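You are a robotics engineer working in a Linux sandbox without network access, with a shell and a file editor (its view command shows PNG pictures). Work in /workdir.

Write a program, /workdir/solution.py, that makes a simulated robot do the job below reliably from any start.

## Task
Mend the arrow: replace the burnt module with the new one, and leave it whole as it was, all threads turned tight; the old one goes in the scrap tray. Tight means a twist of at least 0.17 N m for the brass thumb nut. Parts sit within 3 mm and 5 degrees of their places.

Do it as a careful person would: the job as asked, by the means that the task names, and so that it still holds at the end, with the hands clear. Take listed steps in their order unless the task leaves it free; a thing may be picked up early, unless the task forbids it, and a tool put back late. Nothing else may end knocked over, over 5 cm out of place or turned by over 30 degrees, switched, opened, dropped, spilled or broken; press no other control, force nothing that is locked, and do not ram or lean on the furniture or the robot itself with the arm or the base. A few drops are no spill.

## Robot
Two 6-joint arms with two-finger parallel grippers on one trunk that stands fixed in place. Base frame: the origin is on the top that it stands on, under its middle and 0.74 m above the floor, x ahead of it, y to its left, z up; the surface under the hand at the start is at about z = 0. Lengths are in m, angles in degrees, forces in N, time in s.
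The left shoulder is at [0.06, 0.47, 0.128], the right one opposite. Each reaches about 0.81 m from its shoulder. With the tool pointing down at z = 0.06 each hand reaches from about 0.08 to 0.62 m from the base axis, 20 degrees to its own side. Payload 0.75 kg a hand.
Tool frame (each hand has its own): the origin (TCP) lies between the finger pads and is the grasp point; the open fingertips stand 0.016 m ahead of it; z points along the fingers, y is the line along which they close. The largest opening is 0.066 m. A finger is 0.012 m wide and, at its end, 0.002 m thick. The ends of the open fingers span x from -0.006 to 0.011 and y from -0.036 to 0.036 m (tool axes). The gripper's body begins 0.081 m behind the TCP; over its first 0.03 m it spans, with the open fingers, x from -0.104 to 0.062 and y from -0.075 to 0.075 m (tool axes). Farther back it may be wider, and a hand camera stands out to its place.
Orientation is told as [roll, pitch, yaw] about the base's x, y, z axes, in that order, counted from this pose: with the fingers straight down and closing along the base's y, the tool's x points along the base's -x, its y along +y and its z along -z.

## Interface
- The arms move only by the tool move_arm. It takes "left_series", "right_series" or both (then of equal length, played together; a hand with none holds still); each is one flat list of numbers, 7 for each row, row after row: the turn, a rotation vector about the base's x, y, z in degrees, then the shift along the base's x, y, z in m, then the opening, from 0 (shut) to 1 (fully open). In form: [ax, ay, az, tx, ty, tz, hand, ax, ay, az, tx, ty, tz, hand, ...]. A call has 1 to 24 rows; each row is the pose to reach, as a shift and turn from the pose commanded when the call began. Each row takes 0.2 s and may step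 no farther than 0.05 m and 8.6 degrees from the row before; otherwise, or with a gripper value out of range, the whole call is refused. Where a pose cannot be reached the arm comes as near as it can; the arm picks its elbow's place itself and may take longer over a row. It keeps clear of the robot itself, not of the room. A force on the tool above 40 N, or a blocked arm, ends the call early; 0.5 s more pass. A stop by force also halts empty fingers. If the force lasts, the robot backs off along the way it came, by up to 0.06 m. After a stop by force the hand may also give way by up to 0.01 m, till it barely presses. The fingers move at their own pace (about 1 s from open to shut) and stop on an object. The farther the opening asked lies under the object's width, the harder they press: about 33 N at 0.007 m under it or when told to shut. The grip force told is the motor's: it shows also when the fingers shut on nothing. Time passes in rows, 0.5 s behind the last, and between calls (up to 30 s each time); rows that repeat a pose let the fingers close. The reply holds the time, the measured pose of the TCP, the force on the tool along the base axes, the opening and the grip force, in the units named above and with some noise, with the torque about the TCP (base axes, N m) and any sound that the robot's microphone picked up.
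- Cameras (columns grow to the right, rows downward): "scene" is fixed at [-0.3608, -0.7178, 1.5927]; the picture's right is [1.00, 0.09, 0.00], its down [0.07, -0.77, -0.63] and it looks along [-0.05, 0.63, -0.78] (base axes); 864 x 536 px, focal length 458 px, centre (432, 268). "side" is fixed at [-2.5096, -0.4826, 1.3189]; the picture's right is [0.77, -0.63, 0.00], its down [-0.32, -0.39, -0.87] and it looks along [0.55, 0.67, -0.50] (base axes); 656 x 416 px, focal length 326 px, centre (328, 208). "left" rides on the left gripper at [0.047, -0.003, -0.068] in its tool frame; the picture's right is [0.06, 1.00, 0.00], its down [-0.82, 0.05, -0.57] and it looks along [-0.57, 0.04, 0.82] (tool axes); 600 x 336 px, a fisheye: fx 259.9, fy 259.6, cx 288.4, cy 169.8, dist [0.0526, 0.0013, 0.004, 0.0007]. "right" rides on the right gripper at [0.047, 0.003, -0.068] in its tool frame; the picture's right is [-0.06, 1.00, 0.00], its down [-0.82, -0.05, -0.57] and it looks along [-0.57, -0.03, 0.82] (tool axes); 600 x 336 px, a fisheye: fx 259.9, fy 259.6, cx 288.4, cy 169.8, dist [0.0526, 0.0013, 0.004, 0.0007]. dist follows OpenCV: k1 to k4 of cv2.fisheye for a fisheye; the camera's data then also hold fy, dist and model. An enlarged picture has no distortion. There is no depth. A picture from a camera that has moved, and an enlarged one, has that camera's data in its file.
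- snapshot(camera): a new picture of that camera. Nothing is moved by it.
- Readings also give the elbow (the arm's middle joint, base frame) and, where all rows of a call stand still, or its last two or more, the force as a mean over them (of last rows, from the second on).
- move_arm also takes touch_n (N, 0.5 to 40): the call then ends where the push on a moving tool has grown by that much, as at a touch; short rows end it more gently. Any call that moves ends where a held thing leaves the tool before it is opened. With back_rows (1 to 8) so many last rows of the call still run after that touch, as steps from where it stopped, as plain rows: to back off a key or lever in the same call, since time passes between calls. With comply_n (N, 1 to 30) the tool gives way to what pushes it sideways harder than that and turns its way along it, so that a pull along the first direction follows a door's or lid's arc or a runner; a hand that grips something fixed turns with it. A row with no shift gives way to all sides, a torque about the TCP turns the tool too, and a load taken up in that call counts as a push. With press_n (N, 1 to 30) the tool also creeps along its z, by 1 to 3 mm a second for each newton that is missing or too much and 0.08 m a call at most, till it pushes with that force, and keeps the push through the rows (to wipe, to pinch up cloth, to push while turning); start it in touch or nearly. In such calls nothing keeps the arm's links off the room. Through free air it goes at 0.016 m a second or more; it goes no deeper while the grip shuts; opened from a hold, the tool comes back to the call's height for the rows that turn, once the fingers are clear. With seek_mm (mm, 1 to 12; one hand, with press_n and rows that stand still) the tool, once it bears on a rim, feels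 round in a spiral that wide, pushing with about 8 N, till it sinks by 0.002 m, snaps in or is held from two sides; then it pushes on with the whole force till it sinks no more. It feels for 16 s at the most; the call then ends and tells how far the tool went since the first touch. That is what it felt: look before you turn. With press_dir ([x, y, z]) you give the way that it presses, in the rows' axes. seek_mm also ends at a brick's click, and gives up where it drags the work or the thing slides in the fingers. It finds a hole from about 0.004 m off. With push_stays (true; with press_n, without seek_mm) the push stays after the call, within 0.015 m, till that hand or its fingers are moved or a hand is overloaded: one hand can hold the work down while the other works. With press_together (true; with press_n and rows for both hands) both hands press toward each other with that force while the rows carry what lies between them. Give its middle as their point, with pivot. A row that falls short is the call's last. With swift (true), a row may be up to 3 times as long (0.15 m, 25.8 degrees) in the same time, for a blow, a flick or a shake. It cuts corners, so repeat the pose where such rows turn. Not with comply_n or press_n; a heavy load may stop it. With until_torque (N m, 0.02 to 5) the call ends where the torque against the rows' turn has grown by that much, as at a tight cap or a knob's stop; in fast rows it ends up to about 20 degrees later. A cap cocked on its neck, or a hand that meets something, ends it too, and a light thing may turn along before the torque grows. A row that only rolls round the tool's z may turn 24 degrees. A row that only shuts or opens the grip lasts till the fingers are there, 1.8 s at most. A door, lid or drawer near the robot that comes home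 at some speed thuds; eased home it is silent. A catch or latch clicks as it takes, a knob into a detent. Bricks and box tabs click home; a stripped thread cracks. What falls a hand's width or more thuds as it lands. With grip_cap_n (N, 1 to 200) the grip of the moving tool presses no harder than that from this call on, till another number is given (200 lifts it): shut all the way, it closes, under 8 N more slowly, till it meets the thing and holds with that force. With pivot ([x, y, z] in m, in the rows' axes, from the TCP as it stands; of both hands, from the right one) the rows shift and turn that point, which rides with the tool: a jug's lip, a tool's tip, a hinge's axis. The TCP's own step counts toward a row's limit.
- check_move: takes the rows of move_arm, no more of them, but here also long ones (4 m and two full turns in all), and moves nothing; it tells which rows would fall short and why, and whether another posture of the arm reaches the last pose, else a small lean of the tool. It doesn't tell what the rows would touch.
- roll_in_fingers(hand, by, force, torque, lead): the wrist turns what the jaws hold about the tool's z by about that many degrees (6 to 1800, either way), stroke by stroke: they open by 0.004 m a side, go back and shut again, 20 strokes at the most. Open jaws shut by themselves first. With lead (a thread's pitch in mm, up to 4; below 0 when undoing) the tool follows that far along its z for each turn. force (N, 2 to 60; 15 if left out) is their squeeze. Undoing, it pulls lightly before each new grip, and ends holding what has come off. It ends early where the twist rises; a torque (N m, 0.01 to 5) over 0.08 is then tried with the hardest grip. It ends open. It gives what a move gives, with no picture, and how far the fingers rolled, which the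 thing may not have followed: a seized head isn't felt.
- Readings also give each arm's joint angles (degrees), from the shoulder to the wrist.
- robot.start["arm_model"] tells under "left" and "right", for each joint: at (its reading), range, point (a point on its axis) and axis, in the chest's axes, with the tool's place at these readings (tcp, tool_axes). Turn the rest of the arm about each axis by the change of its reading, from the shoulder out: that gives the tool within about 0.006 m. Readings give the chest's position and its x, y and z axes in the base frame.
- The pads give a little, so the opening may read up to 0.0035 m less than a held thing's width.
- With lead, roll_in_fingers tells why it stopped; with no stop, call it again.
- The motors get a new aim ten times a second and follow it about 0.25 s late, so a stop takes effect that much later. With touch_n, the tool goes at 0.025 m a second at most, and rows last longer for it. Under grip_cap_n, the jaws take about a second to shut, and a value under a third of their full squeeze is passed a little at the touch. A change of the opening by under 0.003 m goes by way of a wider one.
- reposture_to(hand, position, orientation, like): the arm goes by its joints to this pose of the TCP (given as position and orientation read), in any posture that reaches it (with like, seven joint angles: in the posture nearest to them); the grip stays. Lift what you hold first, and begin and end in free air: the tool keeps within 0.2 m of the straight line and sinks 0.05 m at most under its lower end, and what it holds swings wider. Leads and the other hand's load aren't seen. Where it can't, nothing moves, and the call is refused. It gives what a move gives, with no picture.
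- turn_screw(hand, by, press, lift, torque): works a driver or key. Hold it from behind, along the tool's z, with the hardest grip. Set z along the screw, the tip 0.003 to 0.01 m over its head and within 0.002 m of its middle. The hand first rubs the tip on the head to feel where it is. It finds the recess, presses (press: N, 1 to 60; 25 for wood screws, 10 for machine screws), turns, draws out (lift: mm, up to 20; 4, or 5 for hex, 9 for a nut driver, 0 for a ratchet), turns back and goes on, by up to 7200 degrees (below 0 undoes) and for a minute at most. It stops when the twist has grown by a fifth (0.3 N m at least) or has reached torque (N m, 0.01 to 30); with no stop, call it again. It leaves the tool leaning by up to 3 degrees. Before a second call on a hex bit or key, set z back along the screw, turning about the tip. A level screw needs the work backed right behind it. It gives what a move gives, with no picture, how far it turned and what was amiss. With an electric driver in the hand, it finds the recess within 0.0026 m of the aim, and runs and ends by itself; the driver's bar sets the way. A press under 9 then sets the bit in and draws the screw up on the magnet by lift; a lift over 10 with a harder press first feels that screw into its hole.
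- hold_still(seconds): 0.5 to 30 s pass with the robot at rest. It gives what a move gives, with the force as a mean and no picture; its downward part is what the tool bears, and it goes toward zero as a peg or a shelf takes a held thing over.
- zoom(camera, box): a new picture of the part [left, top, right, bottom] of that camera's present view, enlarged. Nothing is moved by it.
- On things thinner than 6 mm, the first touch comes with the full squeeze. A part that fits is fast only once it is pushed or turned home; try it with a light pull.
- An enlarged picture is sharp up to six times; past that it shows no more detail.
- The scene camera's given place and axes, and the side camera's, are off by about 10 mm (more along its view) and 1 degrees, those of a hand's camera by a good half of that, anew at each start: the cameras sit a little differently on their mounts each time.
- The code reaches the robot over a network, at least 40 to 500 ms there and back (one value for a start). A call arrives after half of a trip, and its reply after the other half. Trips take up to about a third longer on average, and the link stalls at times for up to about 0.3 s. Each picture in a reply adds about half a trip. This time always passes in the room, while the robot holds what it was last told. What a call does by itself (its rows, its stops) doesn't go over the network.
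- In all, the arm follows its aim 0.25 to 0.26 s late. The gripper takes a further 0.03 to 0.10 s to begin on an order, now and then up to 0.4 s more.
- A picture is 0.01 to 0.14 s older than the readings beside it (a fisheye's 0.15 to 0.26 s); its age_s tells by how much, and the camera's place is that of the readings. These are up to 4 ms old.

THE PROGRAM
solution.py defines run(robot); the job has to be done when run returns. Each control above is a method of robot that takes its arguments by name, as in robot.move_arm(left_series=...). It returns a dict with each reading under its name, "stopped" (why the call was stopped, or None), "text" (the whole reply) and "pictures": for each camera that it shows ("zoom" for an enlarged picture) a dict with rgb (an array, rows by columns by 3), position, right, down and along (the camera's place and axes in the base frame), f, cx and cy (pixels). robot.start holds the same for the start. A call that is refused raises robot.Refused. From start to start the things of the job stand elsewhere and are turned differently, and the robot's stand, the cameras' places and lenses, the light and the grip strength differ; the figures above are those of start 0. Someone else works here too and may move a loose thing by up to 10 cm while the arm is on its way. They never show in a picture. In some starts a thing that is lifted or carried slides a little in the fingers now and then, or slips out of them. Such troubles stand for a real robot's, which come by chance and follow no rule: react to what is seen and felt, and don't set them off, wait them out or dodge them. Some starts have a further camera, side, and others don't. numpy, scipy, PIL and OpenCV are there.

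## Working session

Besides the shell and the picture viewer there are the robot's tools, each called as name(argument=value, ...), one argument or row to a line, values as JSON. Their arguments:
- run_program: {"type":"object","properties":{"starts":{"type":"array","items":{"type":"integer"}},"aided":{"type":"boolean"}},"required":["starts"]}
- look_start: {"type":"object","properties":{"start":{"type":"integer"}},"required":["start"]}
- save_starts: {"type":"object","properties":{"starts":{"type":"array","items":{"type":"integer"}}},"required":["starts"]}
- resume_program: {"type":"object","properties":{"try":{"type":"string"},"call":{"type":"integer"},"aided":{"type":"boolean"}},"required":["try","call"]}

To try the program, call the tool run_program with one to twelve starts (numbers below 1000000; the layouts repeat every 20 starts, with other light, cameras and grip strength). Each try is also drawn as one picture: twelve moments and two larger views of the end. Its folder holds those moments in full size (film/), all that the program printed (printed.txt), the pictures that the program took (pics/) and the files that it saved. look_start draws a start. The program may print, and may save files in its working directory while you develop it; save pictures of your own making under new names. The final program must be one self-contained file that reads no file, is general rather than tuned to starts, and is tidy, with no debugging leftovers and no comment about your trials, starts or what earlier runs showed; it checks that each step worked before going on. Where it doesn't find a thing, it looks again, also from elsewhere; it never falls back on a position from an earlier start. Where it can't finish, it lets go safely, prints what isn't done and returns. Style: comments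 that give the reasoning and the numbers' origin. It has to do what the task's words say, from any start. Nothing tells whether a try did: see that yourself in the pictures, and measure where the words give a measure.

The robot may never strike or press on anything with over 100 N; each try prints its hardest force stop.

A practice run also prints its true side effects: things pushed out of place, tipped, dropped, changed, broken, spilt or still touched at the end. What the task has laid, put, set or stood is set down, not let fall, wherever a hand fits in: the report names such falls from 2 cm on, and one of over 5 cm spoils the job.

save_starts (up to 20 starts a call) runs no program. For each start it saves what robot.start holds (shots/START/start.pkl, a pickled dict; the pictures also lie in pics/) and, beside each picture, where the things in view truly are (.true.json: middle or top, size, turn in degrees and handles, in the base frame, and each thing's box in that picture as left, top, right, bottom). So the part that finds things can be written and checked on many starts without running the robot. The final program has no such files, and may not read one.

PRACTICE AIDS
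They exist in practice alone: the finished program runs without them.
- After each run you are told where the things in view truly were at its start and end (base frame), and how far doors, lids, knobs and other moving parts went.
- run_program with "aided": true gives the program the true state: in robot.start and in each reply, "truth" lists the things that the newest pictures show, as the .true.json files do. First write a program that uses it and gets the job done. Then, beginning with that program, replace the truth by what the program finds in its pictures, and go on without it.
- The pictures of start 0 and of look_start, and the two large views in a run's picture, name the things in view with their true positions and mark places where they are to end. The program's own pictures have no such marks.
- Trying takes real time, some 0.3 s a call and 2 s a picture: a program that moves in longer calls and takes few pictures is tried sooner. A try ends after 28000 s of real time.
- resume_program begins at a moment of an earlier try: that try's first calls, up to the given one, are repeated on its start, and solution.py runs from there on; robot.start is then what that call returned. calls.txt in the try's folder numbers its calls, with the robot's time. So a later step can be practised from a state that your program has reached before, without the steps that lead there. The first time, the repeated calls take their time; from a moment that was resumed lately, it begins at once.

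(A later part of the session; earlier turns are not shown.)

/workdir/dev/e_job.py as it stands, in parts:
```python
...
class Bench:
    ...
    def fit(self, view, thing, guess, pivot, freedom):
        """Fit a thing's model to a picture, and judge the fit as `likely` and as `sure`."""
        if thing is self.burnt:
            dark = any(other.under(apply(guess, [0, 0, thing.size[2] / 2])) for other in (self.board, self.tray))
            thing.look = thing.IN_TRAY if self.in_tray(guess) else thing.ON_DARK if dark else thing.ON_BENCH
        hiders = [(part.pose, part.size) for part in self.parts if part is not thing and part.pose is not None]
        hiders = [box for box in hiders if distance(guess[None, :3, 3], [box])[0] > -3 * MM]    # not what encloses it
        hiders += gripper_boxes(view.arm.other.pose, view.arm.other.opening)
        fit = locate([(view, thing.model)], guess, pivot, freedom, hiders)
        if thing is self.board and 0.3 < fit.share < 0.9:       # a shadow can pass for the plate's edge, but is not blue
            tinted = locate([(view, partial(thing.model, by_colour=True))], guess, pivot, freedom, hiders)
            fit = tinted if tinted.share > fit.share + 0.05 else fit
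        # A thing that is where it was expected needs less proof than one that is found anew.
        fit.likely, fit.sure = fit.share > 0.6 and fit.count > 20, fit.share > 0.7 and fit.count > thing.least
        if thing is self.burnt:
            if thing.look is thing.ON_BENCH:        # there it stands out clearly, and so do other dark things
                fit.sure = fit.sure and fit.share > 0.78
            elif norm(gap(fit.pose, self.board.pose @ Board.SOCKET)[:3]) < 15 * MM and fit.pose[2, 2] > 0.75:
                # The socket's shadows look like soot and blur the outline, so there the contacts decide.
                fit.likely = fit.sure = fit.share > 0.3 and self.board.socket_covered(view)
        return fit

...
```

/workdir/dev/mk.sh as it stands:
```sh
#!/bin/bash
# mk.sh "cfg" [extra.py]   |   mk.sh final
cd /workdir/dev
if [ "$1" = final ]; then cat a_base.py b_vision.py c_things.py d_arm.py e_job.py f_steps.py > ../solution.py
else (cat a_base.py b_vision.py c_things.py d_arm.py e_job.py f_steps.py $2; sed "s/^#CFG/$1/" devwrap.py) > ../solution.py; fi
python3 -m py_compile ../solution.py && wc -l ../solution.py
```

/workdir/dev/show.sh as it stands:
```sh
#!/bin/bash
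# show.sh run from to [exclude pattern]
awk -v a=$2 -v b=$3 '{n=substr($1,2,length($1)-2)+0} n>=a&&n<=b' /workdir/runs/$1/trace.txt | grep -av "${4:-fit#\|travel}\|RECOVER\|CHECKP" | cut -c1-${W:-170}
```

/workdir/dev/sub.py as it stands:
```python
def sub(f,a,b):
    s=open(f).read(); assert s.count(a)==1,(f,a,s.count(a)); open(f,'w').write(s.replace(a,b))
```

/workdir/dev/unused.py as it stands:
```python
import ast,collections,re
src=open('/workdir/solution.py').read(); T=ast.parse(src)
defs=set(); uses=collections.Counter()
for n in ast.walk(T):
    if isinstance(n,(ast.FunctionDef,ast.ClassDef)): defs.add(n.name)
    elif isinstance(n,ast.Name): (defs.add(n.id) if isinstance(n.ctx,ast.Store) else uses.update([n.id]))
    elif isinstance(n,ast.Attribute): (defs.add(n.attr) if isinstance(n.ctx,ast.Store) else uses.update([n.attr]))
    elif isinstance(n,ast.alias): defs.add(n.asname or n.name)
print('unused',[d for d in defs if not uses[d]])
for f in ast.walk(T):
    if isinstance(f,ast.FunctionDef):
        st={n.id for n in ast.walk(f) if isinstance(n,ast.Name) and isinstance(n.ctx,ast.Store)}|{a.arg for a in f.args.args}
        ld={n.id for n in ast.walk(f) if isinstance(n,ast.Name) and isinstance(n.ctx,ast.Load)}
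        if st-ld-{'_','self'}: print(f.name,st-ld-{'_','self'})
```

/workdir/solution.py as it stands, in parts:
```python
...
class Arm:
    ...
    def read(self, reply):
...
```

View /workdir/runs/047_start571/film.png

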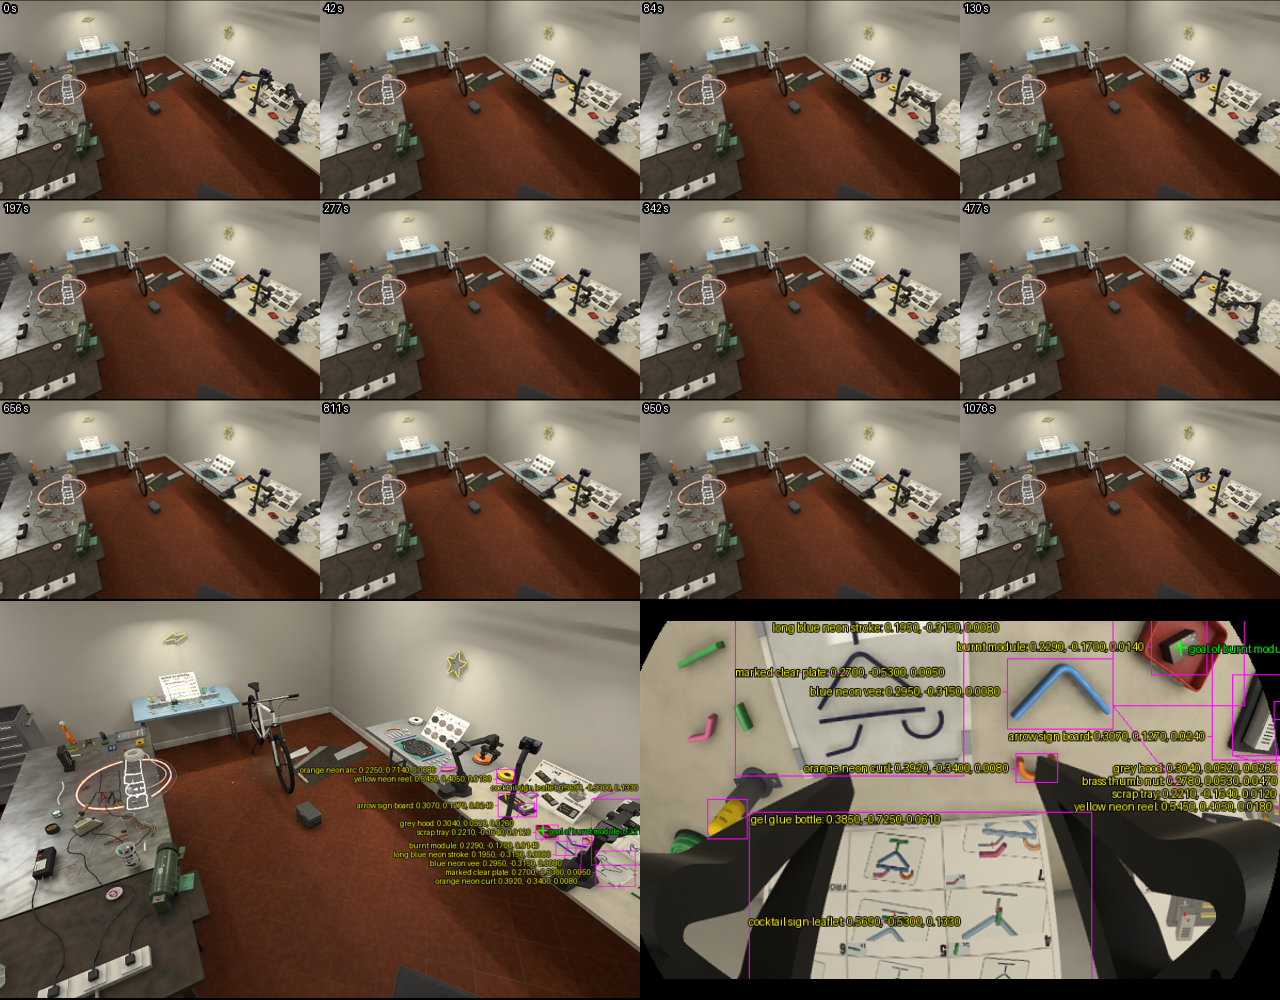

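```bash
cd /workdir; ls runs/047_start571/film; ls shots | head -30; cat shots/0/pics/*right*.true.json | head -c 3000; cd dev; W=210 ./show.sh 047_start571 380 517 "held\|settle\|travel\|thumb nut [01]" | awk 'NR<=130'
```

```text
00_0s.png
01_42s.png
02_84s.png
03_130s.png
04_197s.png
05_277s.png
06_342s.png
07_477s.png
08_656s.png
09_811s.png
10_950s.png
11_1076s.png
0
1
10
11
12
13
14
15
16
17
18
19
2
3
4
5
6
7
8
9
{"time_s": 0.0, "things": [{"name": "arrow sign board", "centre": [0.179, 0.191, 0.024], "size": [0.24, 0.132, 0.047], "yaw": -132.0, "tilt": 0, "foot_top_z": [0.0, 0.047], "box": [339, -146, 583, 96]}, {"name": "grey hood", "centre": [0.129, 0.135, 0.026], "size": [0.048, 0.092, 0.028], "yaw": -132.0, "tilt": 0, "foot_top_z": [0.012, 0.04], "box": [367, -143, 515, -36]}, {"name": "new module", "centre": [0.17, -0.061, 0.01], "size": [0.024, 0.046, 0.019], "yaw": 155.0, "tilt": 0, "foot_top_z": [0.0, 0.019], "box": [165, -103, 238, -46]}, {"name": "brass thumb nut", "centre": [0.11, 0.152, 0.047], "size": [0.025, 0.025, 0.014], "yaw": -132.0, "tilt": 0, "foot_top_z": [0.04, 0.054]}, {"name": "scrap tray", "top": [0.339, -0.049, 0.004], "size": [0.104, 0.084], "yaw": 135.0}, {"name": "scrap tray", "centre": [0.339, -0.049, 0.012], "size": [0.11, 0.09, 0.024], "yaw": 135.0, "tilt": 0, "foot_top_z": [0.0, 0.024], "box": [173, 31, 301, 157]}, {"name": "arrow sign leaflet", "centre": [0.557, 0.044, 0.133], "size": [0.42, 0.193, 0.265], "yaw": -93.0, "tilt": 0, "foot_top_z": [0.0, 0.265], "box": [120, 175, 514, 408]}, {"name": "blue neon vee", "centre": [0.295, -0.315, 0.008], "size": [0.122, 0.06, 0.016], "yaw": -86.0, "tilt": 0, "foot_top_z": [0.0, 0.016], "box": [24, 52, 90, 117]}, {"name": "long blue neon stroke", "centre": [0.195, -0.315, 0.008], "size": [0.124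, 0.008, 0.016], "yaw": -93.0, "tilt": 0, "foot_top_z": [0.0, 0.016], "box": [-13, -6, 60, 34]}, {"name": "yellow neon reel", "centre": [0.545, 0.405, 0.018], "size": [0.156, 0.156, 0.036], "yaw": -138.0, "tilt": 0, "foot_top_z": [0.0, 0.036], "box": [478, 200, 526, 249]}, {"name": "orange neon curl", "centre": [0.392, -0.34, 0.008], "size": [0.05, 0.035, 0.016], "yaw": -98.0, "tilt": 0, "foot_top_z": [0.0, 0.016], "box": [46, 137, 76, 161]}, {"name": "orange neon arc", "centre": [0.225, 0.714, 0.008], "size": [0.199, 0.051, 0.016], "yaw": -180.0, "tilt": 0, "foot_top_z": [0.0, 0.016]}]}[381]   fit#132 sign 0.94/183 (307.7,117.1,0.3,y-89.1,t0.4) d=[ 0.09  0.24  0.25 -0.06 -0.4  -0.03] s=0.2 
[381]   over_seat [-0.15  0.38  3.87  0.    0.18  0.1 ] 
[382]   set_down 3.9 -> (284.1,40.8,66.6,y84.9,t0.6) F [ 2.7 -3.   6.7] load (284.2,41.5,45.4,y85.1,t0.5) 
[383]   roll -290 -> (284.4,41.0,65.4,y156.0,t0.7) J6 -144.3 lead -0.89 F [-1.8  2.   4.2] T [0.02 0.03 0.15] op 0.0239 
[384]   fit#134 sign 0.88/118 (307.0,116.6,0.3,y-89.0,t0.2) d=[-0.62 -0.51  0.25 -0.25  0.01  0.11] s=0.5 
[384]   over_seat [   0.13   -0.26   -2.33   -1.15   -0.97 -114.71] 
[389]   fit#135 sign 0.91/241 (307.3,116.8,0.4,y-89.0,t0.3) d=[ 0.33  0.1   0.38 -0.03 -0.27  0.01] s=0.2 
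[389]   off_seat thumb nut [ 0.15  0.49 -0.29 -0.09  0.06 -0.  ] 
[395] GRIP thumb nut left 0.0239 (283.4,41.8,67.4,y84.5,t0.4) 
[395]   nut height 5.10 board (307.3,116.8,0.4,y-89.0,t0.3) 
[396]   roll -290 -> (281.8,41.7,67.0,y155.0,t0.3) J6 -144.7 lead -0.51 F [-1.8  2.3 -0.5] T [-0.17  0.15  0.15] op 0.0239 
[401]   fit#137 sign 0.81/225 (306.4,117.5,0.1,y-89.5,t0.3) d=[-0.89  0.71  0.13 -0.05 -0.26 -0.49] s=0.2 
[401]   off_seat thumb nut [ 0.31  0.44 -0.94 -0.1   0.1   0.  ] 
[405] GRIP thumb nut left 0.0235 (282.5,42.1,66.0,y84.6,t0.4) 
[405]   nut height 4.17 board (306.4,117.5,0.1,y-89.5,t0.3) 
[406]   roll -290 -> (281.1,41.6,64.8,y155.1,t0.4) J6 -144.4 lead -0.42 F [-3.9  4.6 -0.1] T [-0.16 -0.02  0.21] op 0.0235 
[411]   fit#139 sign 0.81/222 (306.2,117.7,0.3,y-89.6,t0.3) d=[-0.22  0.19  0.28 -0.01 -0.28 -0.14] s=0.2 
[411]   off_seat thumb nut [ 0.33  0.45 -0.73 -0.08  0.14  0.  ] 
[414] GRIP thumb nut left 0.0239 (281.5,43.7,63.7,y83.8,t0.7) 
[414]   nut height 3.44 board (306.2,117.7,0.3,y-89.6,t0.3) 
[415]   roll -290 -> (278.0,44.3,62.9,y153.9,t1.5) J6 -145.4 lead -0.27 F [-4.5  5.4 -0.2] T [0.17 0.01 0.1 ] op 0.0239 
[420]   fit#141 sign 0.84/220 (304.9,120.3,0.2,y-90.7,t0.2) d=[-1.27  2.58  0.24 -0.06 -0.21 -1.13] s=0.2 
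[420]   off_seat thumb nut [ 0.33  0.1  -0.83 -0.02  0.13  0.  ] 
[427] GRIP thumb nut left 0.0237 (278.6,46.1,62.4,y83.6,t0.4) 
[427]   nut height 2.61 board (304.9,120.3,0.2,y-90.7,t0.2) 
[428]   roll -290 -> (276.6,46.4,61.6,y153.8,t0.8) J6 -146.2 lead -0.08 F [-1.2  0.   2.7] T [0.24 0.12 0.1 ] op 0.0237 
[433]   fit#143 sign 0.85/222 (303.8,121.3,0.5,y-91.3,t0.2) d=[-1.04  1.03  0.46 -0.08 -0.22 -0.55] s=0.2 
[433]   off_seat thumb nut [ 0.31  0.2  -0.94 -0.03  0.1  -0.  ] 
[437] GRIP thumb nut left 0.0237 (276.8,48.2,61.9,y83.6,t0.6) 
[437]   nut height 1.67 board (303.8,121.3,0.5,y-91.3,t0.2) 
[438]   roll -290 -> (273.0,48.9,62.3,y154.0,t0.7) J6 -144.8 lead -0.57 F [-0.7 -0.2 -0.4] T [-0.12  0.22  0.17] op 0.0237 
[443]   fit#145 sign 0.82/220 (303.0,122.3,0.5,y-92.2,t0.3) d=[-0.74  0.99  0.48 -0.2  -0.22 -0.96] s=0.2 
[443]   off_seat thumb nut [ 0.31  0.17 -1.1  -0.03  0.08  0.  ] 
[444] GRIP thumb nut left 0.0239 (274.8,48.2,61.8,y83.3,t0.7) 
[444]   nut height 0.57 board (303.0,122.3,0.5,y-92.2,t0.3) 
[445]   roll -10 -> (274.8,48.3,61.7,y73.9,t0.7) J6 135.0 lead -0.55 F [ 0.   0.2 -0.6] T [-0.16 -0.11  0.16] op 0.0239 
[446]   roll -10 -> (274.8,48.3,61.8,y63.8,t0.7) J6 124.9 lead -0.44 F [ 2.7 -6.7  0.1] T [ 0.12 -0.17  0.1 ] op 0.0239 
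[447]   roll -10 -> (274.8,48.3,61.7,y53.9,t0.7) J6 115.0 lead -0.52 F [ 2.9 -7.5  0.6] T [ 0.   -0.09  0.12] op 0.0239 
[448]   roll -10 -> (274.8,48.3,61.8,y43.8,t0.8) J6 104.9 lead -0.47 F [ 0.1 -2.8  0.6] T [-0.03 -0.02  0.1 ] op 0.0239 
[449]   roll -10 -> (274.8,48.4,61.8,y33.8,t0.8) J6 94.9 lead -0.47 F [-0.3 -2.1 -0.5] T [-0.21 -0.16  0.14] op 0.0239 
[450]   roll -10 -> (274.6,48.7,61.8,y23.9,t0.7) J6 85.0 lead -0.55 F [-2.   1.8  0.1] T [-0.32 -0.15  0.13] op 0.0239 
[451]   roll -10 -> (274.8,48.5,61.6,y14.0,t0.7) J6 75.0 lead -0.59 F [ 0.1 -1.5 -0.4] T [-0.2  -0.12  0.14] op 0.0239 
[452]   roll -10 -> (274.7,48.7,61.7,y4.1,t0.6) J6 65.1 lead -0.64 F [ 0.  -0.1 -0.7] T [-0.27 -0.15  0.12] op 0.0239 
[453]   roll -10 -> (274.9,48.5,61.6,y-6.0,t0.7) J6 55.0 lead -0.60 F [ 1.5 -4.2  0.1] T [-0.11 -0.13  0.15] op 0.0239 
[454]   roll -10 -> (274.6,48.7,61.6,y-16.1,t0.6) J6 45.0 lead -0.53 F [-0.8 -1.5  0.1] T [-0.22 -0.04  0.13] op 0.0239 
[455]   roll -10 -> (274.1,48.9,61.6,y-26.3,t0.5) J6 34.7 lead -0.29 F [-2.2  3.4  0.2] T [-0.28 -0.07  0.16] op 0.0239 
[456]   roll -10 -> (274.2,48.9,61.6,y-36.1,t0.5) J6 24.9 lead -0.50 F [-0.4  0.7 -0.3] T [-0.27 -0.06  0.14] op 0.0239 
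[457]   roll -10 -> (273.7,49.3,61.8,y-46.3,t0.5) J6 14.8 lead -0.32 F [-2.3  3.5  0.7] T [-0.12 -0.15  0.13] op 0.0239 
[458]   roll -10 -> (274.3,48.7,61.9,y-56.1,t0.6) J6 5.0 lead -0.54 F [ 0.2 -0.9 -0.2] T [-0.12 -0.13  0.16] op 0.0239 
[459]   roll -10 -> (274.1,48.9,61.9,y-66.0,t0.5) J6 -5.0 lead -0.61 F [ 1.1 -3.  -0.2] T [0.03 0.16 0.12] op 0.0239 
[460]   roll -10 -> (274.3,48.8,61.8,y-76.2,t0.5) J6 -15.2 lead -0.38 F [-0.2 -0.9 -0.2] T [-0.08 -0.12  0.12] op 0.0239 
[461]   roll -10 -> (274.1,49.0,61.7,y-86.3,t0.6) J6 -25.2 lead -0.38 F [-0.4  0.6 -0.6] T [-0.14 -0.14  0.13] op 0.0239 
[462]   roll -10 -> (274.0,49.0,61.8,y-96.1,t0.5) J6 -35.0 lead -0.52 F [ 0.7 -1.   0.6] T [-0.08 -0.13  0.16] op 0.0239 
[463]   roll -10 -> (273.9,49.1,61.9,y-106.2,t0.6) J6 -45.1 lead -0.44 F [-2.9  3.5 -0.3] T [-0.24 -0.2   0.16] op 0.0239 
[464]   roll -10 -> (274.0,49.6,62.2,y-116.2,t0.6) J6 -55.2 lead -0.37 F [ 0.5 -1.5  0.3] T [-0.12 -0.1   0.17] op 0.0239 
[465]   roll -10 -> (274.4,49.5,62.2,y-126.0,t0.5) J6 -65.1 lead -0.51 F [-1.   1.3 -0.2] T [-0.23 -0.12  0.14] op 0.0239 
[466]   roll -10 -> (274.2,49.8,62.4,y-136.2,t0.6) J6 -75.2 lead -0.36 F [-3.6  4.5 -1. ] T [-0.27 -0.17  0.16] op 0.0239 
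[467]   roll -10 -> (274.7,49.4,62.0,y-146.0,t0.6) J6 -85.1 lead -0.51 F [-0.7 -0.7  0.5] T [0.   0.01 0.16] op 0.0239 
[468]   roll -10 -> (274.7,49.5,62.0,y-156.1,t0.6) J6 -95.1 lead -0.47 F [-2.6  4.6  0.7] T [-0.25 -0.15  0.14] op 0.0239 
[469]   roll -10 -> (275.2,49.2,62.1,y-166.0,t0.7) J6 -105.0 lead -0.61 F [-0.9  0.6  0.9] T [-0.06  0.06  0.17] op 0.0239 
[470]   roll -10 -> (275.0,49.4,62.0,y-175.9,t0.7) J6 -114.9 lead -0.69 F [-3.6  5.9  0.2] T [-0.33 -0.06  0.11] op 0.0239 
[471]   roll -10 -> (275.2,49.4,62.0,y174.2,t0.6) J6 -124.8 lead -0.73 F [-0.2  0.2  0.2] T [-0.07  0.11  0.16] op 0.0239 
[472]   roll -10 -> (275.4,49.6,61.9,y164.0,t0.7) J6 -135.0 lead -0.58 F [-0.8  1.3  0. ] T [-0.24 -0.02  0.14] op 0.0239 
[473]   roll -10 -> (275.8,49.5,61.9,y153.9,t0.8) J6 -145.1 lead -0.51 F [ 1.1 -3.2 -0.3] T [0.01 0.04 0.08] op 0.0239 
[478]   fit#147 sign 0.82/220 (304.3,123.4,0.8,y-92.4,t0.4) d=[ 1.26  1.07  0.82 -0.26 -0.25 -0.12] s=0.2 
[478]   off_seat thumb nut [ 0.09  0.22 -0.8  -0.05 -0.01  0.  ] 
[481] GRIP thumb nut left 0.0237 (275.5,50.6,62.2,y84.6,t0.8) 
[481]   nut height -0.23 board (304.3,123.4,0.8,y-92.4,t0.4) 
[482]   roll -10 -> (275.6,50.4,62.3,y75.2,t0.8) J6 136.2 lead -0.75 F [ 3.5 -6.6 -0.1] T [ 0.11 -0.08  0.14] op 0.0237 
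[483]   roll -10 -> (275.8,50.4,62.2,y64.9,t0.9) J6 125.9 lead -0.50 F [ 1.  -1.6 -0.2] T [-0.12 -0.28  0.08] op 0.0237 
[484]   roll -10 -> (275.7,50.4,62.2,y54.9,t0.8) J6 115.8 lead -0.41 F [ 0.2  1.4 -0.3] T [-0.09 -0.18  0.09] op 0.0237 
[485]   roll -10 -> (275.7,50.4,62.2,y45.1,t0.9) J6 106.1 lead -0.68 F [ 0.9 -0.4  0. ] T [-0.02 -0.03  0.19] op 0.0237 
[486]   roll -10 -> (275.9,50.2,62.2,y35.3,t0.8) J6 96.2 lead -0.80 F [ 2.8 -4.2  0.5] T [-0.08 -0.01  0.16] op 0.0237 
[487]   roll -10 -> (275.7,50.2,62.2,y25.3,t0.8) J6 86.2 lead -0.80 F [ 3.9 -6.5  0.7] T [-0.03  0.01  0.14] op 0.0237 
[488]   roll -10 -> (275.5,50.1,62.2,y15.0,t0.8) J6 76.0 lead -0.53 F [ 2.8 -5.8 -0.1] T [-0.11  0.    0.13] op 0.0237 
[489]   roll -10 -> (275.3,50.1,62.1,y5.1,t0.7) J6 66.0 lead -0.59 F [ 0.4 -1.5  0.3] T [-0.22 -0.09  0.17] op 0.0237 
[490]   roll -10 -> (274.3,50.5,62.1,y-4.9,t0.5) J6 56.0 lead -0.53 F [ 1.1 -4.   0.5] T [-0.06  0.04  0.14] op 0.0237 
[491]   roll -10 -> (273.8,50.5,62.0,y-15.1,t0.5) J6 45.8 lead -0.38 F [-0.7  1.2 -0.1] T [-0.05 -0.03  0.16] op 0.0237 
[492]   roll -10 -> (273.6,50.3,62.0,y-25.1,t0.5) J6 35.8 lead -0.41 F [-0.1 -1.5 -0.3] T [ 0.15 -0.04  0.15] op 0.0237 
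[493]   roll -10 -> (273.3,50.5,62.3,y-35.1,t0.5) J6 25.8 lead -0.40 F [-2.7  3.8  0.1] T [-0.17 -0.08  0.12] op 0.0237 
[494]   roll -10 -> (273.8,49.8,62.1,y-45.0,t0.5) J6 16.0 lead -0.57 F [ 1.2 -5.8  0.3] T [0.17 0.01 0.15] op 0.0237 
[495]   roll -10 -> (273.4,49.8,62.1,y-55.3,t0.4) J6 5.7 lead -0.27 F [-0.1 -1.6 -0.1] T [-0.01 -0.08  0.14] op 0.0237 
[496]   roll -10 -> (273.2,49.7,61.8,y-65.0,t0.3) J6 -4.1 lead -0.50 F [-0.9 -1.2  0.2] T [-0.03 -0.08  0.26] op 0.0235 
[497]   press left 5 -> (273.3,49.8,61.8,y-65.1,t0.4) F [-0.6 -0.7  5.6] other [ 0.8  0.3 -0.3] 
[498]   roll -10 -> (273.0,50.1,61.6,y-74.0,t0.2) J6 -13.3 lead -0.76 F [-0.6 -2.6  7.9] T [-0.08 -0.16  0.42] op 0.0235 
[503]   fit#149 sign 0.81/202 (302.8,125.2,0.4,y-93.3,t0.1) d=[-1.49  1.74  0.4  -0.05 -0.11 -0.98] s=0.2 
[503]   off_seat thumb nut [ 0.2  -0.4   0.02  0.12  0.11  0.  ] 
[509] GRIP thumb nut left 0.0237 (273.0,52.1,61.2,y84.4,t0.6) 
[509]   nut height -0.21 board (302.8,125.2,0.4,y-93.3,t0.1) 
[510]   press left 5 -> (273.0,52.2,61.1,y84.4,t0.5) F [-3.2  7.2  8.2] other [0.8 0.4 0.3] 
[511]   roll -10 -> (273.1,51.6,60.6,y75.4,t0.7) J6 135.7 lead -0.80 F [-1.9  2.4  8.2] T [ 0.06 -0.01  0.37] op 0.0235 
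[512]   roll -10 -> (273.0,51.1,60.3,y65.8,t0.8) J6 126.0 lead -1.13 F [-1.  -0.4  7.1] T [ 0.01 -0.07  0.54] op 0.0237 
[512] TWIST 0.39 <9s>
[516]   fit#151 sign 0.91/251 (302.3,124.6,0.5,y-93.6,t0.3) d=[-0.46 -0.57  0.47 -0.23 -0.12 -0.23] s=0.2 
[516]   off_seat thumb nut [ 0.17  0.06 -0.9  -0.37  0.23 -0.07] 
[516] ===== clear_hands
[517] The arrow is mended.
```

```bash
cd /workdir/dev; python3 - <<'E'
exec(open('sub.py').read())
sub('e_job.py','''        if thing is self.board and 0.3 < fit.share < 0.9:       # a shadow can pass for the plate's edge, but is not blue
''','''        if thing is self.board and 0.3 < fit.share < 0.9:   # a shadow can pass for the plate's edge, but is not blue
''')
E
./mk.sh final; awk 'length>120' ../solution.py; python3 unused.py; grep -n "open(\|pickle\|truth\|print(" ../solution.py; md5sum ../solution.py; cp ../solution.py final_a.py
```

```text
1972 ../solution.py
unused ['run', '_']
faced {'view'}
1206:                print(f'Trying again: {trouble}.')
1970:            print(f'Stopped: {trouble}. Not done:', '; '.join(words for _, words in STEPS[done:]) + '.')
1972:    print('The arrow is mended.')
6a18a8e3ac3b280cc0c773394344ee83  ../solution.py
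```

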